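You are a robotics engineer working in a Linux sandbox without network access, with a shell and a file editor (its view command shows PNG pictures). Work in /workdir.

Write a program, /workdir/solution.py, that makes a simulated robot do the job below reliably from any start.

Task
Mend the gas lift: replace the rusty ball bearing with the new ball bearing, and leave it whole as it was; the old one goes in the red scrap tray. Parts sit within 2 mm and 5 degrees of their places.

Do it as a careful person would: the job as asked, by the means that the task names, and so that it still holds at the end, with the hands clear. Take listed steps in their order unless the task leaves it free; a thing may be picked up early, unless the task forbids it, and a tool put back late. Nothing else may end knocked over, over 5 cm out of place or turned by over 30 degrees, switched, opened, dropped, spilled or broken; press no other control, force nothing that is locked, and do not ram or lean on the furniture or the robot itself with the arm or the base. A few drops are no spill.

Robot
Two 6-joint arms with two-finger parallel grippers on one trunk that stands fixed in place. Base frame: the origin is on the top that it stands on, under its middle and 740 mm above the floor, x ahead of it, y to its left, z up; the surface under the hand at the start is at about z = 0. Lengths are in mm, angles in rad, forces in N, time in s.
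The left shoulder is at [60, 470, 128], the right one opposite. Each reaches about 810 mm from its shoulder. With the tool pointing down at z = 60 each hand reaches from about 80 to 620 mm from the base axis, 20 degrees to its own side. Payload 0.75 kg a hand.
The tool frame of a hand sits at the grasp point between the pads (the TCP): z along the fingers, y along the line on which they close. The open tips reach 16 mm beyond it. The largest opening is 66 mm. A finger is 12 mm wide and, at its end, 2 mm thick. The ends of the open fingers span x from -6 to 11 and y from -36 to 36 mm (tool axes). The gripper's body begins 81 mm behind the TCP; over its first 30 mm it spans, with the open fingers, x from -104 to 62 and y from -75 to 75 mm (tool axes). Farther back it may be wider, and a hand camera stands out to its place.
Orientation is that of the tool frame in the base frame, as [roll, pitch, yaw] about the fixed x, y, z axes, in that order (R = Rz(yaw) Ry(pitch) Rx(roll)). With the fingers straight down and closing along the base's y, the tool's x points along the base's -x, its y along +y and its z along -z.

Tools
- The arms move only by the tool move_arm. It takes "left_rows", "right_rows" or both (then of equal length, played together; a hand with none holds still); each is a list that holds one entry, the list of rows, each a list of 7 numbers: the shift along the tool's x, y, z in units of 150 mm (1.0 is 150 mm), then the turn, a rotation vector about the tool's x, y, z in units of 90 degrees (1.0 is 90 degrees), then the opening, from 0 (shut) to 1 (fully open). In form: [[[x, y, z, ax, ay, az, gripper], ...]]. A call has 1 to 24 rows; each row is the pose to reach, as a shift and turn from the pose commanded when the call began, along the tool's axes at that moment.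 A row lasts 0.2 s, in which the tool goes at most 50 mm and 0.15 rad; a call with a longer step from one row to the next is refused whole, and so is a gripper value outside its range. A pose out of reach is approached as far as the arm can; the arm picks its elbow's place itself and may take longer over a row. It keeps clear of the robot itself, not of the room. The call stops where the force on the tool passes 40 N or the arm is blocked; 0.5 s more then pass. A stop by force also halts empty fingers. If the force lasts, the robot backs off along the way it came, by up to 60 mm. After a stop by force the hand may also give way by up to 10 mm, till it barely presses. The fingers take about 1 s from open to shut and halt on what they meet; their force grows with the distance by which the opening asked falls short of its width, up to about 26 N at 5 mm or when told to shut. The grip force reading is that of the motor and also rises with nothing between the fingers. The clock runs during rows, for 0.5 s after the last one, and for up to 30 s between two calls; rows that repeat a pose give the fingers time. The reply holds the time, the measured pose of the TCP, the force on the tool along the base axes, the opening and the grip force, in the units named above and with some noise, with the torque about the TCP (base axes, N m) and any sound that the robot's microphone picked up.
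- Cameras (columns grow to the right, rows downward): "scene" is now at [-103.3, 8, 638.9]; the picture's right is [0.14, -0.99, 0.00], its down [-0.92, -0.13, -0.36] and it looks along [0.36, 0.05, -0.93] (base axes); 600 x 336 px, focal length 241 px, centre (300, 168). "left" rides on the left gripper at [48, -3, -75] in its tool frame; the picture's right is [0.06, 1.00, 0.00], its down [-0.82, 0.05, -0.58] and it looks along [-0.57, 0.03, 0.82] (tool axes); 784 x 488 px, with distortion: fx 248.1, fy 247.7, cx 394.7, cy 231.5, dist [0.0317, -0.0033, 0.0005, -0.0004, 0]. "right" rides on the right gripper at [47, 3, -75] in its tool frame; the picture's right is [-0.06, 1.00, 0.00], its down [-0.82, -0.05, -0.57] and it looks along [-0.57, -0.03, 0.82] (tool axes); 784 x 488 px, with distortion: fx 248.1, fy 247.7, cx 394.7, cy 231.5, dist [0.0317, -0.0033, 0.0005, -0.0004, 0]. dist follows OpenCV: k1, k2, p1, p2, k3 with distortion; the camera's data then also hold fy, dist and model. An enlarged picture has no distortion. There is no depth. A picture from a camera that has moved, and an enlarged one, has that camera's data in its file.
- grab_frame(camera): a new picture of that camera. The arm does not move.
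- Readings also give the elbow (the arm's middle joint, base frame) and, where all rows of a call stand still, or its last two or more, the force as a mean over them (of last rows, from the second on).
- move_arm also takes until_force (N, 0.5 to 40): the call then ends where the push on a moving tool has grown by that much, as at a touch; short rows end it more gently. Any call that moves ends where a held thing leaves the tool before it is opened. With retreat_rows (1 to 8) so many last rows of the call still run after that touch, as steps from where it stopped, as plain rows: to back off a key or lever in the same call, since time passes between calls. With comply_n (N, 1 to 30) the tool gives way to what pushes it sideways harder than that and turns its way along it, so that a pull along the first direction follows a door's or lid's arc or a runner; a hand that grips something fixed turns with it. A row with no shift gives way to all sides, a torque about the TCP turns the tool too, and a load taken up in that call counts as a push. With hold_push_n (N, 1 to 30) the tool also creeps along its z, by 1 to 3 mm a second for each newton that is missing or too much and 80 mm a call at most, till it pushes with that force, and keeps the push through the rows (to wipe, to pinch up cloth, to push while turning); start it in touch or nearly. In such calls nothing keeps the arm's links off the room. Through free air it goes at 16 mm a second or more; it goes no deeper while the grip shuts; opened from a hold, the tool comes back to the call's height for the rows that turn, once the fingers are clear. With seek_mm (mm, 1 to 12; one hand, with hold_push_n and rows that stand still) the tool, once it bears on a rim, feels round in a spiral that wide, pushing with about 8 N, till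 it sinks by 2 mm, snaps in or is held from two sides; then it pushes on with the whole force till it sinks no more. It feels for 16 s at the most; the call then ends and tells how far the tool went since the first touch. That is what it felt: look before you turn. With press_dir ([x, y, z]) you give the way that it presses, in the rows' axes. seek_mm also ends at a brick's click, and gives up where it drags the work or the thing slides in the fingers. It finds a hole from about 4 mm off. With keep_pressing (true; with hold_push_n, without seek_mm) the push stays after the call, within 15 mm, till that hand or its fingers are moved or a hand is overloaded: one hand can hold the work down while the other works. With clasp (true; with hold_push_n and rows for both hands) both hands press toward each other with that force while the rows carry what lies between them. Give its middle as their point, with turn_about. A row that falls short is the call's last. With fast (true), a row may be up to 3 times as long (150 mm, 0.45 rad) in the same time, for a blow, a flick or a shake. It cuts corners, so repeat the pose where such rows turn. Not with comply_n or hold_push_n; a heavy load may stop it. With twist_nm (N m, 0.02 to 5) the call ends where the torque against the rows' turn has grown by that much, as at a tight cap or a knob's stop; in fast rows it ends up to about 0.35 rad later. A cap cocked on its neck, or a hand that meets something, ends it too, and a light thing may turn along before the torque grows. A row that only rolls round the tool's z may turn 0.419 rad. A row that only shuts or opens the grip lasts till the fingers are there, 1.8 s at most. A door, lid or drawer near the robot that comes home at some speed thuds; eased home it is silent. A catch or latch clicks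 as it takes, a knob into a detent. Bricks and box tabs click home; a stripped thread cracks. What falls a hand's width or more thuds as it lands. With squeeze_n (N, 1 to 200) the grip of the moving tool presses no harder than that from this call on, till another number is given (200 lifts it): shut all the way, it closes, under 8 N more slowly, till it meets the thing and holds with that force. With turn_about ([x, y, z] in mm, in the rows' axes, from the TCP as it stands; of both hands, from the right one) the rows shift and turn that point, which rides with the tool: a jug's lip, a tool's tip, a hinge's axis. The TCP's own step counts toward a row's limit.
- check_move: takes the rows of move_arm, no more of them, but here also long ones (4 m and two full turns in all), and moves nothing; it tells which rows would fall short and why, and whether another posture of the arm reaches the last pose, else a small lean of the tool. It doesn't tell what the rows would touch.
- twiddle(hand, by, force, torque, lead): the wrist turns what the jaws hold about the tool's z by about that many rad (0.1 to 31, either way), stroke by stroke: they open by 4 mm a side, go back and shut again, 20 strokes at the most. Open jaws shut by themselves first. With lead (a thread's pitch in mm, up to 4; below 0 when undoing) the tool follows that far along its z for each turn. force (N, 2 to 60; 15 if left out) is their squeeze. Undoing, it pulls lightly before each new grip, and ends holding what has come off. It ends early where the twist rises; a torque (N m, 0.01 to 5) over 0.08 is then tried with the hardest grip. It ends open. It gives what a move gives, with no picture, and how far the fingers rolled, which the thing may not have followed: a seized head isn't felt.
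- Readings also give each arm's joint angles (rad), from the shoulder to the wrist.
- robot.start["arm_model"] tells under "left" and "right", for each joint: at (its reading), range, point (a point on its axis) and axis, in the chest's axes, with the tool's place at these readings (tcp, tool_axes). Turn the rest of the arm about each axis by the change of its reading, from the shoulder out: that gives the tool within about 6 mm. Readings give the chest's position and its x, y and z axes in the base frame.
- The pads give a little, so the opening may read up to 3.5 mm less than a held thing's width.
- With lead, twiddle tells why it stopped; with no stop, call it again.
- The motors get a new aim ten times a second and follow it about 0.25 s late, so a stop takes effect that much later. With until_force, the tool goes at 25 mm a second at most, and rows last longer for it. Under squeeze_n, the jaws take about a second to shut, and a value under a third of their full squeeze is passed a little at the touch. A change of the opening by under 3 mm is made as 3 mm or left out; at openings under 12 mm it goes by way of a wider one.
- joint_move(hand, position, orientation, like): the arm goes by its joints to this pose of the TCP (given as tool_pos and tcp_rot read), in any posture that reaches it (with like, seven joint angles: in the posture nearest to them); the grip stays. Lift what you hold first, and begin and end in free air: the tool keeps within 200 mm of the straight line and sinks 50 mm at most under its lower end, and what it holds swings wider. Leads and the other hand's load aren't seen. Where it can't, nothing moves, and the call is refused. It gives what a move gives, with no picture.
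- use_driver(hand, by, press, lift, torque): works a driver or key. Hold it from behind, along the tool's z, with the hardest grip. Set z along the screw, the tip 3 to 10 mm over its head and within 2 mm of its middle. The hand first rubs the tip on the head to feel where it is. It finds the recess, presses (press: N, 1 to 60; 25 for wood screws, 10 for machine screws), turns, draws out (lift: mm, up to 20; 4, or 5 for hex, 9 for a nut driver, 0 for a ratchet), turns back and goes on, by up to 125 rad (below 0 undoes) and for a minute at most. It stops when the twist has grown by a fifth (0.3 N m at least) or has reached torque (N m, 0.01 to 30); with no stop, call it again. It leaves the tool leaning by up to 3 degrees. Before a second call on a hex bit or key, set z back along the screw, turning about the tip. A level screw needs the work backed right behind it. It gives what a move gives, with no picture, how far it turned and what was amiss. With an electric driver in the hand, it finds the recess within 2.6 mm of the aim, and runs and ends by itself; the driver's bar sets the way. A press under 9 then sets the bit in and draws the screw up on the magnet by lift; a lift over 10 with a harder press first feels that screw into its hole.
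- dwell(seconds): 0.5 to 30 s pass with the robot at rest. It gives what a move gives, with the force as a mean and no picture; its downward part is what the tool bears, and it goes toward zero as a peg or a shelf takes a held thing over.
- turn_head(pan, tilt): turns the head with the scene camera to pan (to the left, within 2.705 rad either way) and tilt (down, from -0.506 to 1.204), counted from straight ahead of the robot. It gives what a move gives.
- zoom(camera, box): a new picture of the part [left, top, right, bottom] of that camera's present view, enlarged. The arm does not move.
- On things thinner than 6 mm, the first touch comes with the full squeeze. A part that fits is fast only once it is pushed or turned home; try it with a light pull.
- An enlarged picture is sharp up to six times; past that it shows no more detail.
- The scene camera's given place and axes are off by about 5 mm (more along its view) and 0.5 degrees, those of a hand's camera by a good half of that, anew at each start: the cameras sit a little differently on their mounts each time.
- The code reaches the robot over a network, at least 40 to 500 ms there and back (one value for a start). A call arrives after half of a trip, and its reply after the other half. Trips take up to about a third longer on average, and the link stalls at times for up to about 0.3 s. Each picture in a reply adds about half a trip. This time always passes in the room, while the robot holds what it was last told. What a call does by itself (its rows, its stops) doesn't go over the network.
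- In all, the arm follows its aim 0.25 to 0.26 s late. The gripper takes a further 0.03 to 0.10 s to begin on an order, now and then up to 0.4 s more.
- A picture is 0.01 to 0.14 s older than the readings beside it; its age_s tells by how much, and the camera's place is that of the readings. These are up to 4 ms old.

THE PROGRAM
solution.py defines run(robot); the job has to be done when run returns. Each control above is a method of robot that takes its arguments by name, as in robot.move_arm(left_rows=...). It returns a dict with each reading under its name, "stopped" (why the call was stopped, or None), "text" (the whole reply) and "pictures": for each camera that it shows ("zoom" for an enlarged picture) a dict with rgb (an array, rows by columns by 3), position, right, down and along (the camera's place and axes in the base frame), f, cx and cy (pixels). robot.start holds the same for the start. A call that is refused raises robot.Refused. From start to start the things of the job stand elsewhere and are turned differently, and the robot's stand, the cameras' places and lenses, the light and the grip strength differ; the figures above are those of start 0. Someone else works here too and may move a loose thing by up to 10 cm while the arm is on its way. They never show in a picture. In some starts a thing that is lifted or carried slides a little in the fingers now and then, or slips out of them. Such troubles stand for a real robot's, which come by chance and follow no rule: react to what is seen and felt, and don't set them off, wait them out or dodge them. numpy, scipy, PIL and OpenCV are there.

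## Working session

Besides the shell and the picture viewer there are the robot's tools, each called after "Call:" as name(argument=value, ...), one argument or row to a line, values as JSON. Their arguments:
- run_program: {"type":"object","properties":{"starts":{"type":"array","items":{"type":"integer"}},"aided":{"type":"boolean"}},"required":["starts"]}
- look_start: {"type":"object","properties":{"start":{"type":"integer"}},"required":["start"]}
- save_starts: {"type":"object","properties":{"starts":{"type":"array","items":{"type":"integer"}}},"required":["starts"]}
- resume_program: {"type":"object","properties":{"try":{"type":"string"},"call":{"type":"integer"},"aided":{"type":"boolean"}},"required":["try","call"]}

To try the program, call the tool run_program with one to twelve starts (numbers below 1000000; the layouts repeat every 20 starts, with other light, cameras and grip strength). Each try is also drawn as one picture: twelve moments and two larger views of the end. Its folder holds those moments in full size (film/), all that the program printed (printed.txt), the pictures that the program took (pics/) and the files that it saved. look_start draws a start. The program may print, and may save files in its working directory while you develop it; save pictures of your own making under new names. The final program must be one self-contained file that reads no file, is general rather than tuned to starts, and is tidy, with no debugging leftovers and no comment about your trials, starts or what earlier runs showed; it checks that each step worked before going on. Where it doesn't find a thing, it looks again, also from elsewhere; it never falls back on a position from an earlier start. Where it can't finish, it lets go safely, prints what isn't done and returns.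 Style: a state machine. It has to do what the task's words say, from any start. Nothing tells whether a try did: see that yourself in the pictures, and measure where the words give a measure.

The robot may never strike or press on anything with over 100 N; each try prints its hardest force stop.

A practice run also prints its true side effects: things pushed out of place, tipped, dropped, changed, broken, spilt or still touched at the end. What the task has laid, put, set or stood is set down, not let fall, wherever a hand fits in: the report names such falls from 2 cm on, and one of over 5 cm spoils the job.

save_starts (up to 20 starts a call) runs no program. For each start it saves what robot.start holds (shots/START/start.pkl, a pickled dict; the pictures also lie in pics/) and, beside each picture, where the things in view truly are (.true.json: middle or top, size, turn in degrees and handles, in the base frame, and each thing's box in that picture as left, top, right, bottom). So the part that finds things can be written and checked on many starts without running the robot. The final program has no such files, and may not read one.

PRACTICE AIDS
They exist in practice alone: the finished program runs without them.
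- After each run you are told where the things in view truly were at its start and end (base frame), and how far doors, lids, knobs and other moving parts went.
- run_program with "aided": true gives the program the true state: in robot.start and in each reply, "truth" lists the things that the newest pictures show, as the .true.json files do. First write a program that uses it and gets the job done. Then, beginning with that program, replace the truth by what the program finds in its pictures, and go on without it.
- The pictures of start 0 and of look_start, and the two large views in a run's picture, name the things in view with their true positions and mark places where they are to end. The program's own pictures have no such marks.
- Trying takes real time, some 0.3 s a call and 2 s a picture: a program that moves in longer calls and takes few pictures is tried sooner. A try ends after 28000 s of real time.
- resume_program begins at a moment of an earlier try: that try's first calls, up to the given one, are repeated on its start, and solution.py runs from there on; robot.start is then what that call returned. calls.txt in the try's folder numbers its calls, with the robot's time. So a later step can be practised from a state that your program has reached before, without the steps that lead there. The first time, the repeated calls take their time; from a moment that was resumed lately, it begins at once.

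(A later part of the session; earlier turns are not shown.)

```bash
    # ---- places and poses

    def choose_site(self, goal):
        kit = self.kit
        if goal == "rod":
            return kit.rod_site(self.part)
        if goal == "tray":
            return Site(kit.tray, TRAY_FLOOR * UP, TRAY_FLOOR, TRAY_FLOOR)
        if goal == "table":
            points = np.stack(np.meshgrid(np.arange(-40, 300, 10.0), np.arange(-500, 0, 10.0), [0.0]), -1).reshape(-1, 3)
            reach = norm((points - self.right.shoulder)[:, :2])
            good = ((reach > 210) & (reach < 430) & (kit.stand.distance(points) > 60)
                    & (kit.board.distance(points) > 110) & (norm(points) > 140) & self.head.bare(points, 40))
            points = points[good]
            point = points[norm(points - kit.stand.pose.p).argmin()]
            return Site(kit.stand, kit.stand.pose.inverse()(point) * [1, 1, 0], 0, 0)
        if goal == "peg":
            sites = [kit.peg_site(*peg) for peg in PEGS]
        else:
            spots = [(0, 0)] if self.part is kit.rusty else [(0, 55), (0, -55), (55, 0), (-55, 0)]
            sites = [Site(kit.board, np.array([*spot, BOARD_TOP]), BOARD_TOP, BOARD_TOP) for spot in spots]
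        taken = [part.site.foot for part in kit.parts if part.site and part.site.fixture is kit.board]
        sites = [site for site in sites if all(norm((site.foot - foot)[:2]) > 45 for foot in taken)]
        return min(sites, key=lambda site: norm(kit.board.pose(site.foot) - self.hand.shoulder))

    def hover_point(self, site):
        return site.fixture.pose(site.foot) + (self.part.height + HOVER + TIP_Z) * UP

    def expected(self, site):
        """The pose of the part on a site, in the hand's frame."""
        return self.hand.sees(site.fixture) * Pose(p=site.foot + self.part.height * UP)

    def grasp_pose(self, gap=None):
        """The tool's pose for taking the part, or with its fingertips a gap above it."""
        part, site, seen = self.part, self.part.site, self.seen
        R = swing(UP, seen.axis) @ self.hand.facing(seen.p, self.tilt)
        room = site.foot[2] + part.height - site.floor - 0.8 - 5 * np.sin(self.tilt)
        depth = min(part.depth, room)
        pose = Pose(R, seen(-depth / 2 * UP) - R @ [PAD_X, 0, TIP_Z - depth / 2])
        return pose if gap is None else pose.shifted((depth + gap) * UP)

    def placing_pose(self, height):
        """The tool's pose that holds the part upright over its target, its foot at a height."""
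        hand, site = self.hand, self.target
        goal = self.expected(site)
        R = swing(UP, goal.axis) @ hand.facing(goal.p, self.tilt)
        R = swing(R @ hand.hold.axis, goal.axis) @ R
        tip = hand.sees(site.fixture)([*site.foot[:2], site.tip])
        return Pose(R, tip + (height - site.tip) * UP - R @ hand.hold(-self.part.height * UP))

    def rest(self, hand):
        point = np.array([hand.shoulder[0] + 240, hand.shoulder[1], 310])
        hand.grip = FULL_OPENING
        hand.travel(Pose(hand.facing(point), point), self.kit.obstacles())

    # ---- looking

    def sight(self, fixture, detail):
        """Take a close picture of some points, and measure where the fixture lies."""
        hand, kit = self.hand, self.kit
        middle = detail.mean(0)
        self.close = hand.mask_self(hand.look(middle + (detail - middle) * 1.8))
        if fixture is None:
            return
        pose = hand.sees(fixture)
        wide = hand.mask_self(hand.look(pose(fixture.corners(25))))
        known = len(hand.errors) > 1
        spread = [0.01, 0.01, 0.05, 10, 10, 4] if known else [0.08] * 3 + [20] * 3
        pose, share = fit([wide], fixture.shape, pose, spread, [30, 20, 10, 4, 2])
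        if fixture is kit.stand:
            pose, share = fit([wide, self.close], kit.stand_shape, pose, [0.005] * 3 + [2] * 3, [2, 1.2, 0.8])
        if share < 0.5:
            raise Trouble(f"the {fixture.name} is not where it was")
        hand.errors[None] = hand.errors[fixture] = pose * fixture.pose.inverse()

    def find_part(self, pose, span):
        pose, score = find_ring(self.close, self.part, pose, span, self.hand.white)
        pose, share = fit([self.close], self.part.shape, pose, [1e-4] * 3 + [1, 1, 0.1], [1.2, 0.8])
        return pose

    def measure_hold(self):
        """Measure how the part lies in the fingers."""
        hand, part = self.hand, self.part
        view = hand.look((hand.pose * hand.hold)(part.hull() * 1.4))
        view.pose = hand.pose.inverse() * view.pose
        pose, score = max((find_ring(view, part, hand.hold.shifted([0, 0, slide]), 5, hand.white)
                           for slide in (0, -2, 2, 4, 6)), key=lambda found: found[1])
        hand.hold, share = fit([view], part.shape, pose, [0.03, 0.05, 1e-4, 2, 2, 2], [1.5, 1, 0.6])


def run(robot):
    Job(robot).run()
E
cat > dev/debug.py <<'E'


# ================= development logging =================
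import pickle as _pk, time as _tm, traceback as _tb
np.set_printoptions(precision=2,suppress=True,linewidth=200)
_L=[]; _V=[]; _ctx={'job':None,'truth':None}
def _pp(P): return (P.R,P.p) if P is not None else None
_vinit=View.__init__
def _vi(self,picture,pose=None):
    _vinit(self,picture,pose); self.n=len(_V)
    j=_ctx['job']; h=j.hand if j else None
    _V.append(dict(jpg=cv2.imencode('.png',picture['rgb'])[1],f=picture['f'],cx=picture['cx'],cy=picture['cy'],pose=_pp(self.pose),truth=_ctx['truth'],
        tool=_pp(h.pose) if h else None,opening=h.opening if h else None,held=h.held.name if h and h.held else None,hold=_pp(h.hold) if h else None,
        white=h.white if h else None,hwhite=j.head.white if j else None,hand=h.name if h else None,cam=_ctx.get('cam'),state=_ctx.get('state'),part=j.part.name if j and j.part else None,
        stack=[p.name for p in j.kit.stack()] if j else None))
View.__init__=_vi
_fit=fit
def fit(views,shape,pose,spread,reaches):
    out,share=_fit(views,shape,pose,spread,reaches)
    name=getattr(getattr(shape,'__self__',None),'name',shape.__name__)
    ov=[]
    for v in views:
        E=shape(out.inverse()(v.pose.p)); m=measure(v,E,out,reaches[-1]); ov.append((v.n,v.project(out(E[:,:3])),m['visible'],m['trust'],m['shift'],_pp(v.pose)))
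    _L.append(dict(kind='fit',name=name,ov=ov,pose0=_pp(pose),pose=_pp(out),share=share,state=_ctx.get('state')))
    print('   fit#%d'%(len(_L)-1),name,[v.n for v in views],'share %.2f'%share,'moved',out.p-pose.p,np.degrees(turn_of(out.R@pose.R.T)),'at',out.p)
    return out,share
_ring=find_ring
def find_ring(view,part,pose,span,*a):
    out=_ring(view,part,pose,span,*a)
    print('   ring',part.name,view.n,'score %.2f'%out[1],'moved',out[0].p-pose.p)
    return out
class _Robot:
    def __init__(s,r): s.r=r; s.start=r.start; s.Refused=r.Refused; s.n=0
    def __getattr__(s,k):
        def call(**kw):
            _ctx['cam']=kw.get('camera'); s.n+=1
            rep=getattr(s.r,k)(**kw)
            if 'truth' in rep and rep['pictures']: _ctx['truth']=rep['truth']
            if k=='move_arm':
                n='left' if 'left_rows' in kw else 'right'; rows=kw[n+'_rows'][0]; snd=[l for l in rep['text'].split('\n') if 'sound' in l.lower() or 'heard' in l.lower()]
                print('  %d mv'%s.n,n[0],len(rows),np.array(rows[-1][:3])*150,{a:b for a,b in kw.items() if 'rows' not in a} or '','->',rep[n+'_tool_pos'],'F',rep[n+'_force'],'o',rep[n+'_opening'],rep['stopped'] or '',*snd)
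            return rep
        return call
def _wrap(name):
    f=getattr(Job,name)
    def g(self):
        _ctx['job']=self; _ctx['state']=name
        print('==',name,self.part.name if self.part else '', 'call',self.robot.n)
        out=f(self)
        if _ctx['truth'] and self.part and name in('approach','set_down','check','search'):
            key=self.part.name.split()[0]
            for t in _ctx['truth']:
                if key in t['name']: print('   TRUTH',t['name'],t['centre'],t['tilt'],t['foot_top_z'])
        return out
    setattr(Job,name,g)
for _s in State:
    if hasattr(Job,_s.name.lower()): _wrap(_s.name.lower())
_run=run
def run(robot):
    t=_tm.time()
    import sys,io
    out=sys.stdout; log=open('log.txt','w')
    class Tee:
        def write(s,x): log.write(x); log.flush(); buf.append(x)
        def flush(s): pass
    buf=[]; sys.stdout=Tee()
    try: _run(_Robot(robot))
    except Exception: print(_tb.format_exc())
    finally:
        sys.stdout=out
        _pk.dump((_L,_V),open('log.pkl','wb'))
        print('\n'.join([l[:200] for l in ''.join(buf).split('\n') if l and not l.startswith(('  ','=='))][-12:]),'real %.0f s'%(_tm.time()-t))
E
cat > build.sh <<'E'
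#!/bin/bash
cd /workdir; cat src/*.py > solution.py
[ "$1" = clean ] || cat dev/debug.py >> solution.py
python3 -c "import ast;ast.parse(open('solution.py').read())"
E
chmod +x build.sh; ./build.sh
cat > dev/show.py <<'E'
import sys,pickle,cv2,numpy as np
from PIL import Image
def load(run): return pickle.load(open(f'/workdir/runs/{run}/log.pkl','rb'))
def img(V,n): return cv2.imdecode(V[n]['jpg'],1)
def overlay(L,V,k):
    out=[]
    for n,uv,vis,tr,sh,_ in L[k]['ov']:
        im=img(V,n).copy()
        for p,v,t,s in zip(uv,vis,tr,sh):
            if v: cv2.circle(im,tuple(np.round(p).astype(int)),1,(255,0,0) if t==0 else (0,255,255) if abs(s)<2 else (255,0,255),-1)
        cv2.putText(im,f"f{k} v{n} {L[k]['state']} {L[k]['name']} {L[k]['share']:.2f}",(4,20),0,.7,(255,255,0),2); out.append(im)
    return out
def sheet(ims,cols=3,w=1800):
    ims=[cv2.resize(i,(784,488)) for i in ims]
    while len(ims)%cols: ims.append(ims[0]*0)
    W=np.vstack([np.hstack(ims[k:k+cols]) for k in range(0,len(ims),cols)])
    w=min(w,W.shape[1])
    Image.fromarray(W).resize((w,int(w*W.shape[0]/W.shape[1])),Image.LANCZOS).save('/workdir/m.png')
if __name__=='__main__':
    ims=[]
    for a in sys.argv[2:]:
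        if '_start' in a: L,V=load(a)
        elif a[0]=='v':
            im=img(V,int(a[1:])).copy(); cv2.putText(im,a,(4,20),0,.7,(255,255,0),2); ims.append(im)
        else: ims+=overlay(L,V,int(a))
    sheet(ims,int(sys.argv[1]))
E
```

```text
(no output)
```

Call:
run_program(
  starts=[5],
  aided=true,
)

```text
start 5: the program ran to its end; ended at 92 s after 108 calls; force stops 0; side effects: lift stand is still touched; picture: runs/008_start5/film.png
truly, at the start (base frame, mm): gas lift stand middle [162.0, -215.0, 79.0], turned -91.0 degrees; new ball bearing middle [148.0, 26.0, 27.0], turned -90.0 degrees; lift column middle [162.0, -215.0, 88.0], turned -91.0 degrees; brass end washer middle [162.0, -215.0, 143.0], turned -91.0 degrees; retaining cap middle [162.0, -215.0, 156.0], turned -91.0 degrees; scrap tray top [109.0, 229.0, 4.0], turned -63.0 degrees; red scrap tray middle [109.0, 229.0, 18.0], turned -63.0 degrees
truly, at the end (base frame, mm): gas lift stand middle [162.0, -215.0, 79.0], turned -91.0 degrees; new ball bearing middle [148.0, 26.0, 27.0], turned -90.0 degrees; bright race washer middle [162.0, -215.0, 134.0], turned -91.0 degrees; lift column middle [162.0, -215.0, 88.0], turned -96.0 degrees; brass end washer middle [147.0, -73.0, 27.0], turned -85.0 degrees; retaining cap middle [196.0, -79.0, 21.0], turned -75.0 degrees; rusty ball bearing middle [162.0, -215.0, 127.0], turned -91.0 degrees; scrap tray top [109.0, 229.0, 4.0], turned -63.0 degrees; bearing board middle [198.0, -24.0, 14.0], turned -90.0 degrees; gas lift leaflet middle [414.0, -45.0, 133.0], turned -90.0 degrees; red scrap tray middle [109.0, 229.0, 18.0], turned -63.0 degrees
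short by [0.86 1.28 2.52]
short by [-0.2   1.34  4.52]
Traceback (most recent call last):
<run_path>.Dropped: the column slipped out of the fingers real 97 s
```

```bash
cd /workdir && ls && wc -l src/*.py dev/*.py && cat src/a_geometry.py src/b_vision.py
```

```text
build.sh
dev
m.png
m1.png
m2.png
m3.png
pics
runs
shots
solution.py
src
start0
   78 src/a_geometry.py
  206 src/b_vision.py
  132 src/c_things.py
  199 src/d_hand.py
   74 src/e_head.py
  223 src/f_job.py
   30 dev/base0.py
   66 dev/bundle.py
  111 dev/core0.py
   72 dev/debug.py
   34 dev/err0.py
   23 dev/fing.py
   52 dev/fing2.py
   22 dev/fric.py
   14 dev/mont.py
   23 dev/pnp0.py
   26 dev/show.py
 1385 total
"""Mend the gas lift: take it apart, exchange the ball bearing and put it together again.

The head camera finds the stand, the board and the tray. The hand cameras then fit the
known outlines of these fixtures and of the round parts, which shows where things lie
in the frame of the arm's own, slightly wrong, readings. A state machine moves one part
at a time and checks every grasp and every placing. Lengths are in mm, angles in rad.
"""
from dataclasses import dataclass, field
from enum import Enum, auto

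import cv2
import numpy as np
from scipy.ndimage import gaussian_filter1d
from scipy.spatial.transform import Rotation


# ---------------------------------------------------------------- geometry

UP = np.array([0.0, 0.0, 1.0])


def norm(vector):
    return np.linalg.norm(vector, axis=-1)


def unit(vector):
    return vector / np.linalg.norm(vector, axis=-1, keepdims=True)


def turn(vector):
    """The rotation matrix of a rotation vector."""
    return Rotation.from_rotvec(vector).as_matrix()


def turn_of(matrix):
    """The rotation vector of a rotation matrix."""
    return Rotation.from_matrix(matrix).as_rotvec()


def swing(a, b):
    """The shortest rotation that takes direction a to direction b."""
    axis = np.cross(a, b)
    return turn(axis * np.arctan2(norm(axis), a @ b) / max(norm(axis), 1e-9))


class Pose:
    """A rigid transform; calling it maps points."""

    def __init__(self, R=np.eye(3), p=(0, 0, 0)):
        self.R = np.array(R, float)
        self.p = np.array(p, float)

    def __mul__(self, other):
        return Pose(self.R @ other.R, self(other.p))

    def __call__(self, points):
        return np.asarray(points, float) @ self.R.T + self.p

    @property
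    def axis(self):
        return self.R[:, 2]

    def inverse(self):
        return Pose(self.R.T, -self.R.T @ self.p)

    def shifted(self, shift):
        return Pose(self.R, self.p + shift)

    def towards(self, other, share):
        return Pose(turn(share * turn_of(other.R @ self.R.T)) @ self.R,
                    self.p + share * (other.p - self.p))


def hoop(radius, z, count=16):
    angles = np.arange(count) * 2 * np.pi / count
    return np.c_[radius * np.cos(angles), radius * np.sin(angles), np.full(count, z)]


# ---------------------------------------------------------------- pictures and outlines

# A tone weighs the logarithms of red, green and blue; it is higher inside an outline.
GREEN = np.array([-1.0, 1.2, -0.2])
WOOD = np.array([1.0, 0.0, -1.0])
RED = np.array([1.0, -1.0, 0.0])
DARK = -np.ones(3) / 3
ANY = np.zeros(3)


class View:
    """An undistorted picture with the pose of its camera."""

    def __init__(self, picture, pose=None):
        self.log = np.log(picture["rgb"].astype(np.float32) + 10)
        self.focal = picture["f"]
        self.centre = np.array([picture["cx"], picture["cy"]]) - 0.5
        self.pose = pose or camera_pose(picture)
        self.size = np.array(self.log.shape[1::-1])
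        self.hidden = np.zeros(self.log.shape[:2], np.float32)

    def project(self, points):
        local = (np.asarray(points, float) - self.pose.p) @ self.pose.R
        return local[..., :2] / np.maximum(local[..., 2:], 1) * self.focal + self.centre

    def hide(self, points, margin=4):
        """Mark what lies behind the hull of these points as not visible."""
        hull = cv2.convexHull(np.clip(self.project(points), -2e4, 2e4).astype(np.int32))
        cv2.fillConvexPoly(self.hidden, hull, 1)
        cv2.polylines(self.hidden, [hull], True, 1, 2 * margin)

    def sample(self, pixels, image=None):
        """Log colours at these pixels, and whether each is hidden or off the picture."""
        x, y = pixels[..., 0].astype(np.float32), pixels[..., 1].astype(np.float32)
        image = self.log if image is None else image
        return (cv2.remap(image, x, y, cv2.INTER_LINEAR, borderMode=cv2.BORDER_REPLICATE),
                cv2.remap(self.hidden, x, y, cv2.INTER_LINEAR, borderValue=1) > 0)

    def plan(self, pose, half, step):
        """The picture laid flat on the xy plane of a pose: colours, hidden, coordinates."""
        ticks = np.arange(-round(half / step), round(half / step) + 1) * step
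        grid = np.stack(np.meshgrid(ticks, ticks, [0.0]), -1)[:, :, 0]
        pixels_per_step = step * self.focal / norm(pose.p - self.pose.p)
        smooth = cv2.GaussianBlur(self.log, (0, 0), max(0.4 * pixels_per_step, 0.3))
        return *self.sample(self.project(pose(grid)), smooth), grid

    def box_round(self, points, least):
        """A zoom box that holds these points and is at least so many pixels high."""
        pixels = np.clip(self.project(points), 0, self.size)
        low, high = pixels.min(0), pixels.max(0)
        half = self.size / 2 * min(max(*((high - low) / self.size), least / self.size[1]), 1)
        middle = np.clip((low + high) / 2, half, self.size - half)
        return [int(round(value)) for value in (*(middle - half), *(middle + half))]


def camera_pose(picture):
    axes = np.array([picture["right"], picture["down"], picture["along"]]).T
    return Pose(Rotation.from_matrix(axes).as_matrix(), picture["position"])


# An outline is an array with a row for each of its points: the place, the tangent, the
# direction to the inside, the tone and the slack (by how many mm the point may be off).

def outline(points, tangents, inwards, tone, slack):
    columns = [np.broadcast_to(c, points.shape) for c in (points, tangents, inwards, tone)]
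    return np.c_[(*columns, np.full(len(points), slack))]


def segment(a, b, inward, tone, count, slack=0.0):
    a, b = np.array(a, float), np.array(b, float)
    points = a + (b - a) * np.linspace(0.06, 0.94, count)[:, None]
    return outline(points, unit(b - a), inward, tone, slack)


def circle(radius, z, slack=0.0, count=48):
    outwards = hoop(1, 0, count)
    return outline(hoop(radius, z, count), np.cross(UP, outwards), -outwards, ANY, slack)


def flanks(radius, low, high, eye, count, slack=0.0):
    """The two sides of an upright cylinder as they show from the eye."""
    spread = np.arccos(radius / max(norm(eye[:2]), 1.15 * radius))
    sides = []
    for angle in np.arctan2(eye[1], eye[0]) + np.array([-spread, spread]):
        outward = np.array([np.cos(angle), np.sin(angle), 0])
        sides.append(segment(radius * outward + low * UP, radius * outward + high * UP,
                             -outward, ANY, count, slack))
    return np.vstack(sides)


def slab(half, low, high, eye, tone):
    """A flat box: the lower edge of the sides that face the eye, the upper of the others."""
    sides = []
    for outward in hoop(1, 0, 4):
        along = np.cross(UP, outward)
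        out, length = abs(outward[:2]) @ half, abs(along[:2]) @ half
        middle = out * outward + UP * (low if eye @ outward > out else high)
        sides.append(segment(middle - length * along, middle + length * along,
                             -outward, tone, 30))
    return np.vstack(sides)


def unhidden(edges, eye, cylinders):
    """Drop the points that upright cylinders (radius, low, high) hide from the eye."""
    points, keep = edges[:, :3], np.ones(len(edges), bool)
    rays = eye - points
    nearest = -(points[:, :2] * rays[:, :2]).sum(1) / (rays[:, :2] ** 2).sum(1)
    for radius, low, high in cylinders:
        enter, leave = np.clip((np.array([[low], [high]]) - points[:, 2]) / rays[:, 2], 0, 1)
        passing = points[:, :2] + np.clip(nearest, enter, leave)[:, None] * rays[:, :2]
        margin = np.where(points[:, 2] > low - 0.01, -0.05, 0.8)
        keep &= (leave - enter < 1e-3) | (norm(passing) > radius + margin)
    return edges[keep]


def measure(view, edges, pose, reach):
    """Look for the picture's edge within reach (mm) across each point of an outline."""
    points = pose(edges[:, :3])
    pixels = view.project(points)
    tangent = unit(view.project(points + 0.1 * edges[:, 3:6] @ pose.R.T) - pixels)
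    inward = view.project(points + 0.1 * edges[:, 6:9] @ pose.R.T) - pixels
    normal = tangent[:, ::-1] * [1, -1]
    normal *= np.where((inward * normal).sum(1) < 0, -1, 1)[:, None]
    local = (points - view.pose.p) @ view.pose.R
    scale = view.focal / np.maximum(local[:, 2], 1)
    span = np.maximum(reach * scale, 2.5)

    ticks, tick = np.linspace(-1.5, 1.5, 49, retstep=True)
    lines = pixels[:, None] + (span[:, None] * ticks)[..., None] * normal[:, None]
    samples = [view.sample(lines + side * tangent[:, None]) for side in (-1.5, 0, 1.5)]
    blur = max(1.5, 1 / (np.median(span) * tick))
    slope = gaussian_filter1d(np.mean([colours for colours, _ in samples], 0), blur,
                              axis=1, order=1, mode="nearest") * 2.5 * blur
    hidden = gaussian_filter1d(samples[1][1].astype(float), blur, axis=1) > 0.02
    tone = edges[:, None, 9:12]
    step = np.where(tone.any(2), (slope * tone).sum(2), 0.6 * norm(slope))
    peak = (step >= np.roll(step, 1, 1)) & (step > np.roll(step, -1, 1))
    score = np.where(peak & ~hidden & (abs(ticks) <= 1), step * (1 - ticks ** 2 / 2), 0)
    rows, best = np.arange(len(points)), np.clip(score.argmax(1), 1, 47)
    before, at, after = (step[rows, best + k] for k in (-1, 0, 1))
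    between = np.clip((before - after) / np.minimum(2 * (before + after) - 4 * at, -1e-9),
                      -0.5, 0.5)

    gradient = np.c_[normal, -(normal * local[:, :2]).sum(1) / np.maximum(local[:, 2], 1)]
    gradient = gradient * scale[:, None] @ view.pose.R.T
    visible = ~hidden[:, 24] & (local[:, 2] > 5)
    return {"shift": (ticks[best] + between * tick) * span, "span": span, "visible": visible,
            "trust": np.where(visible & (score[rows, best] > 0.06),
                              np.minimum(score[rows, best] / 0.15, 1), 0),
            "noise": np.hypot(0.7, edges[:, 12] * scale),
            "jacobian": np.c_[np.cross(points - pose.p, gradient), gradient]}


def fit(views, shape, pose, spread, reaches):
    """Move a pose till shape(eye) lies on the edges in the views.

    spread tells how far the pose may turn about and shift along each axis. Returns the
    pose and the share of the outline's visible points that found their edge.
    """
    prior, moved = np.diag(1 / np.square(spread)), np.zeros(6)
    for reach in reaches:
        found = [measure(view, shape(pose.inverse()(view.pose.p)), pose, reach)
                 for view in views]
        m = {key: np.concatenate([one[key] for one in found]) for key in found[0]}
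        jacobian, change = m["jacobian"], np.zeros(6)
        for strictness in (0.6, 0.4, 0.25, 0.15, 0.1, 0.1):
            tolerance = np.maximum(strictness * m["span"], 1.5 * m["noise"])
            miss = (m["shift"] - jacobian @ change) / tolerance
            weighted = jacobian.T * (m["trust"] / (2 * m["noise"] * (1 + miss ** 2)) ** 2)
            change = np.linalg.solve(weighted @ jacobian + prior,
                                     weighted @ m["shift"] - prior @ moved)
        moved += change
        pose = Pose(turn(change[:3]) @ pose.R, pose.p + change[3:])
    met = (m["trust"] > 0) & (abs(m["shift"] - jacobian @ change) < 2.5 * m["noise"])
    return pose, met.sum() / max(m["visible"].sum(), 30)


def chroma(log):
    """Red and blue against green, which shade does not change."""
    return np.stack([log[..., 0] - log[..., 1], log[..., 2] - log[..., 1]], -1)


def find_ring(view, part, pose, span, white):
    """The likeliest place of a part's top face within span of a pose, in the pose's plane."""
    step = max(0.35, (span + part.radius) / 250)
    log, hidden, grid = view.plan(pose, span + part.radius + 4 * step, step)
    slope = (cv2.Sobel(log, cv2.CV_32F, 1, 0) + 1j * cv2.Sobel(log, cv2.CV_32F, 0, 1)) / 8
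    doubled = (slope ** 2).mean(2) / ((abs(slope) ** 2).mean(2) + 0.02 ** 2)
    doubled[cv2.dilate(hidden.astype(np.uint8), np.ones((3, 3))) > 0] = 0

    ticks = np.arange(-round(part.radius / step) - 3, round(part.radius / step) + 4) * step
    offsets = ticks + 1j * ticks[:, None]
    roundness = 0
    for radius, weight in part.rims:
        band = np.exp(-0.5 * ((abs(offsets) - radius) / step) ** 2)
        kernel = weight * band / band.sum() * np.exp(2j * np.angle(offsets))
        roundness += (cv2.filter2D(doubled.real, -1, kernel.real)
                      + cv2.filter2D(doubled.imag, -1, kernel.imag))
    inner, outer = part.face
    face = ((abs(offsets) >= inner) & (abs(offsets) <= outer)).astype(np.float32)
    likeness = cv2.filter2D(part.likeness(log - white), -1, face / face.sum())
    score = np.where(norm(grid) <= span, roundness * likeness, 0)
    best = np.unravel_index(score.argmax(), score.shape)
    return Pose(pose.R, pose(grid[best])), score[best]
```

```bash
cd /workdir && cat src/c_things.py src/d_hand.py
```

```text
# ---------------------------------------------------------------- the things of the job

ROD_RADIUS, ROD_TOP, ROD_BEVEL = 5.0, 158.0, 1.5
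BOARD_TOP, PEG_SEAT, PEG_TOP = 12.0, 22.0, 28.0
PEGS = [(-50, 50), (50, 50), (50, -50), (-50, -50)]
TRAY_FLOOR = 4.0


@dataclass(eq=False)
class Fixture:
    """A box-shaped thing on the table against which places are measured."""
    name: str
    half: tuple
    edge_heights: tuple
    tone: np.ndarray
    pose: Pose = None

    def corners(self, margin=0.0):
        signs = np.array([[1, 1], [1, -1], [-1, -1], [-1, 1]])
        return np.c_[signs * np.add(self.half, margin), np.full(4, self.edge_heights[1])]

    def shape(self, eye):
        return slab(self.half, *self.edge_heights, eye, self.tone)

    def distance(self, points):
        """How far points lie outside it, seen from above; negative inside."""
        beyond = abs(self.pose.inverse()(points)[..., :2]) - self.half
        return norm(np.maximum(beyond, 0)) + np.minimum(beyond.max(-1), 0)


@dataclass
class Site:
    """A place for a part, in a fixture's frame."""
    fixture: Fixture
    foot: np.ndarray   # the middle of the part's underside
    floor: float       # the fingertips stay above this height
    tip: float         # the top of the rod or peg through the part, else the foot's height


@dataclass(eq=False)
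class Part:
    """A round part. Its frame sits in the middle of its top face, with z upwards."""
    name: str
    radius: float
    height: float
    bevel: float
    bore: float
    seat: float        # the height of its foot on the rod
    depth: float       # how far below its top the fingertips take it
    colour: tuple      # its chroma under white light
    site: Site = None

    @property
    def rims(self):
        """The radii of the circles that mark its top face, each with a weight."""
        outer = self.radius - self.bevel / 2
        return [(outer, 0.65), (self.bore, 0.35)] if self.bore else [(outer, 1.0)]

    @property
    def face(self):
        return self.bore + 1, self.radius - self.bevel - 1

    def likeness(self, log):
        return np.ones(log.shape[:2], np.float32)

    def hull(self):
        return np.vstack([hoop(self.radius, 0), hoop(self.radius, -self.height)])

    def shape(self, eye):
        edges = [circle(self.radius, -self.bevel)]
        if self.bore:
            edges.append(circle(self.bore, 0, count=24))
        if self.height > 15:
            edges.append(flanks(self.radius, -self.height, -self.bevel, eye, 12))
            edges.append(circle(self.radius, -self.height))
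        return unhidden(np.vstack(edges), eye, [(self.radius, -self.height, -self.bevel)])


class Kit:
    """The fixtures and the parts, with what is known of their places."""

    def __init__(self):
        self.stand = Fixture("stand", (70, 70), (0, 13.7), GREEN)
        self.board = Fixture("board", (90, 90), (BOARD_TOP, BOARD_TOP), WOOD)
        self.tray = Fixture("scrap tray", (75, 60), (0, 35), RED)
        self.cap = Part("retaining cap", 11, 18, 1.5, 0, 147, 13, (1.1, -0.7))
        self.brass = Part("brass washer", 17, 5, 0.4, 5.5, 141, 9, (0.3, -1.0))
        self.column = Part("column", 24, 105.5, 2, 5.5, 35.3, 24, (0, 0))
        self.bright = Part("bright washer", 13.5, 5, 0.4, 5.5, 132, 8, (0, 0))
        self.rusty = Part("rusty bearing", 12.5, 9, 0.5, 5.5, 123, 11, (0.7, -0.5))
        self.new = Part("new bearing", 12.5, 9, 0.5, 5.5, 123, 12, (-0.5, 0.5))
        self.dark = Part("dark washer", 11.5, 5, 0.4, 5.5, 118, 0, (0, 0))
        self.parts = [self.dark, self.rusty, self.new, self.bright, self.column, self.brass,
                      self.cap]
        for part in self.parts:
            if part is not self.new:
                part.site = self.rod_site(part)

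    def rod_site(self, part):
        floor = part.seat if part in (self.brass, self.cap) else 0
        return Site(self.stand, part.seat * UP, floor, ROD_TOP)

    def peg_site(self, x, y):
        return Site(self.board, np.array([x, y, PEG_SEAT]), BOARD_TOP, PEG_TOP)

    def stack(self):
        """The parts on the rod, from below."""
        return [part for part in self.parts if part.site and part.site.tip == ROD_TOP]

    def stand_shape(self, eye):
        """The stand with the rim of its uppermost part and what shows of the rod."""
        stack = self.stack()
        top = stack[-1]
        face = top.seat + top.height
        edges = [self.stand.shape(eye), circle(top.radius, face - top.bevel, slack=0.4)]
        if top is not self.cap:
            edges.append(circle(ROD_RADIUS, ROD_TOP - ROD_BEVEL, count=24))
            edges.append(flanks(ROD_RADIUS, face, ROD_TOP - ROD_BEVEL, eye, 8))
        cylinders = [(part.radius, part.seat, part.seat + part.height - part.bevel)
                     for part in stack]
        cylinders += [(ROD_RADIUS, 96, ROD_TOP - ROD_BEVEL), (14, 0, 96)]
        return unhidden(np.vstack(edges), eye, cylinders)

    def obstacles(self):
        """The places and heights of the tall things on the table."""
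        tall = [(self.stand.pose.p, self.cap.seat + self.cap.height)]
        site = self.column.site
        if site and site.tip != ROD_TOP:
            tall.append((site.fixture.pose(site.foot), site.foot[2] + self.column.height))
        return tall


# ---------------------------------------------------------------- the hands

FULL_OPENING = 66.0
TIP_Z, TIP_X = 15.4, (-0.9, 9.2)   # the fingertip's edge in the tool frame
PAD_X = 3.0                        # the middle of a pad
WRIST, ARM_REACH = 200.0, 572.0    # tool to wrist, and shoulder to wrist with some to spare


class Trouble(Exception):
    """A step did not work."""


class Dropped(Trouble):
    """The part has left the fingers."""


def finger(side, opening):
    """Corners of a finger in the tool frame: five along its outline, then its root."""
    corners = np.array([[11.8, 9.2, 0.4], [TIP_X[1], 1.6, TIP_Z], [TIP_X[1], 0, TIP_Z],
                        [TIP_X[0], 0, TIP_Z], [-10, 2.5, -9.6],
                        [-19, 5, -35], [19, 30, -35], [19, 0, -35]])
    corners[:, 1] = side * (corners[:, 1] + opening / 2)
    return corners


def finger_shape(opening):
    edges = []
    for side in (-1, 1):
        corners = finger(side, opening)
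        for k in (0, 2, 3):
            inward = corners[5:].mean(0) - corners[k] if k != 2 else [0, side, 0]
            edges.append(segment(corners[k], corners[k + 1], inward, DARK, 10))
    return np.vstack(edges)


class Hand:
    """One arm with its gripper and camera. Its poses are in the frame of its readings."""

    def __init__(self, robot, name):
        self.robot, self.name = robot, name
        self.read(robot.start)
        self.aim = self.pose           # the pose last commanded
        self.grip = FULL_OPENING       # the opening last commanded
        self.shoulder = (np.array(robot.start["chest position"])
                         + robot.start["arm_model"][name]["point"][1])
        self.lens = View(robot.start["pictures"][name])
        self.mount = self.pose.inverse() * self.lens.pose
        self.mount_error = np.zeros(3)
        self.white = np.zeros(3, np.float32)
        self.errors = {None: Pose()}   # from the head camera's frame to this one, by fixture
        self.held, self.hold = None, None   # the part in the fingers, and its pose in the tool

    def read(self, reply):
        angles = reply[self.name + "_tcp_rot"]
        self.pose = Pose(Rotation.from_euler("xyz", angles).as_matrix(),
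                         reply[self.name + "_tool_pos"])
        self.opening = reply[self.name + "_opening"]

    # ---- seeing

    def look(self, points, least=82):
        """An enlarged picture of these points; self.pose becomes the pose it was taken at."""
        self.lens.pose = self.pose * self.mount.shifted(self.mount_error)
        reply = self.robot.zoom(camera=self.name, box=self.lens.box_round(points, least))
        picture = reply["pictures"]["zoom"]
        self.pose = camera_pose(picture) * self.mount.inverse()
        return View(picture, self.pose * self.mount.shifted(self.mount_error))

    def mask_self(self, view):
        """Hide what the fingers and the held part cover."""
        for side in (-1, 1):
            view.hide(self.pose(finger(side, self.opening)))
        if self.held:
            view.hide((self.pose * self.hold)(self.held.hull()), 6)
        return view

    def calibrate(self):
        """Find the camera's true place from the fingertips, and its colour cast."""
        tips = np.vstack([finger(side, self.opening + 10)[:5] for side in (-1, 1)])
        view = self.look(self.pose(tips))
        seen, share = fit([view], lambda eye: finger_shape(self.opening), self.pose,
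                          [1e-4] * 3 + [5] * 3, [10, 7, 4, 2, 1])
        if share < 0.7:
            return False
        self.mount_error -= self.pose.inverse()(seen.p)
        background = view.log[self.mask_self(view).hidden == 0]
        self.white = np.median(background - background[:, 1:2], 0)
        return True

    def sees(self, fixture):
        """Where a fixture lies in this hand's frame."""
        return self.errors.get(fixture, self.errors[None]) * fixture.pose

    # ---- moving

    def facing(self, point, tilt=0.0):
        """The tool pointing down, with its camera looking away from the shoulder."""
        away = point - self.shoulder
        return (turn(UP * np.arctan2(away[1], away[0])) @ turn([0, -tilt, 0])
                @ np.diag([-1.0, 1.0, -1.0]))

    def tilt_for(self, point):
        """How far the fingers must point outwards for the arm to reach a point."""
        for tilt in np.radians(np.arange(0, 45, 3)):
            if norm(point - WRIST * self.facing(point, tilt)[:, 2] - self.shoulder) < ARM_REACH:
                break
        return tilt

    def play(self, poses, pace=30.0, **options):
        """Command the tool through these poses, at pace mm a row; True unless it stopped."""
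        path, last = [], self.aim
        for pose in poses:
            count = int(np.ceil(max(norm(pose.p - last.p) / pace,
                                    norm(turn_of(pose.R @ last.R.T)) / 0.12, 1e-3)))
            path += [last.towards(pose, k / count) for k in range(1, count + 1)]
            last = pose
        for first in range(0, len(path), 24):
            batch = path[first:first + 24]
            steps = [self.aim.inverse() * pose for pose in batch]
            rows = [[*map(float, np.r_[step.p / 150, turn_of(step.R) / (np.pi / 2)]),
                     float(self.grip / FULL_OPENING)] for step in steps]
            reply = self.robot.move_arm(**{self.name + "_rows": [rows]}, **options)
            self.read(reply)
            if reply["stopped"]:
                batch = [self.aim] + batch
                nearest = min(batch, key=lambda pose: norm(pose.p - self.pose.p))
                self.aim = Pose(nearest.R, [*nearest.p[:2], self.pose.p[2] + 3])
            else:
                self.aim = batch[-1]
            if self.held and self.opening < 2 * self.held.radius - 5:
                raise Dropped(f"the {self.held.name} slipped out of the fingers")
            if reply["stopped"]:
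                return False
        return True

    def set_opening(self, opening):
        self.grip = min(opening, FULL_OPENING)
        for _ in range(3):
            before = self.opening
            self.play([self.aim])
            if abs(self.opening - self.grip) < 2 or (self.grip == 0 and self.opening < before - 2):
                return

    def nudge(self, shift, rotation=np.zeros(3), point=np.zeros(3), **options):
        """Shift the commanded pose and turn it about a point of the tool."""
        R = turn(rotation) @ self.aim.R
        return self.play([Pose(R, self.aim(point) + shift - R @ point)], **options)

    def travel(self, goal, obstacles):
        """Go to a pose through free air, rising over the tall things on the way."""
        hang = TIP_Z
        if self.held:
            hang = max(hang, self.hold(self.held.hull())[:, 2].max())
        count = int(norm((goal.p - self.aim.p)[:2]) / 25) + 1
        route = [self.aim.towards(goal, k / count) for k in range(count + 1)]
        for pose in route:
            heights = [top - max(norm((pose.p - place)[:2]) - 80, 0) for place, top in obstacles]
            pose.p[2] = max(pose.p[2], max(35, *heights) + hang + 22)
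        if not self.play(route + [goal], pace=35):
            raise Trouble(f"the {self.name} arm was stopped on its way")
        if norm(goal.p - self.pose.p) > 25:
            self.aim = self.pose
            raise Trouble(f"the {self.name} arm fell short")

    def glide(self, goal, point=np.zeros(3), tolerance=0.6):
        """Come down to a pose in ever shorter steps, steering a point of the tool.

        The joints stick, so the sideways corrections ride on the descent; if that runs
        out first, the hand rises a little and comes down again.
        """
        for _ in range(24):
            miss = goal(point) - self.pose(point)
            rotation = turn_of(goal.R @ self.pose.R.T)
            height, aside = -miss[2], norm(miss[:2])
            true = aside < tolerance and norm(rotation[:2]) < 0.015
            if true and abs(height) < max(tolerance, 0.6):
                return
            if height < -max(tolerance, 0.6) or (height < 0.6 and aside > 2 * tolerance):
                miss[2] += 14
            elif height > 1.5:
                miss[2] *= 0.65 if true or height > 8 else 0.4
            if not self.nudge(miss, 0.7 * rotation, point, pace=20):
                raise Trouble(f"the {self.name} hand met something")
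        if aside > 3 * tolerance or abs(height) > 3:
            raise Trouble(f"the {self.name} hand does not settle")

    def rise(self, distance, stride=15.0):
        """Go straight up, steering back to the line on which the hand set out."""
        goal = self.pose.shifted(distance * UP)
        for _ in range(int(distance / stride) + 6):
            miss = goal.p - self.pose.p
            if miss[2] < 2:
                return
            miss[2] = min(miss[2] + 4, stride)
            if not self.nudge(miss * [0.7, 0.7, 1], 0.5 * turn_of(goal.R @ self.pose.R.T), pace=12):
                break
        raise Trouble(f"the {self.name} hand cannot rise")
```

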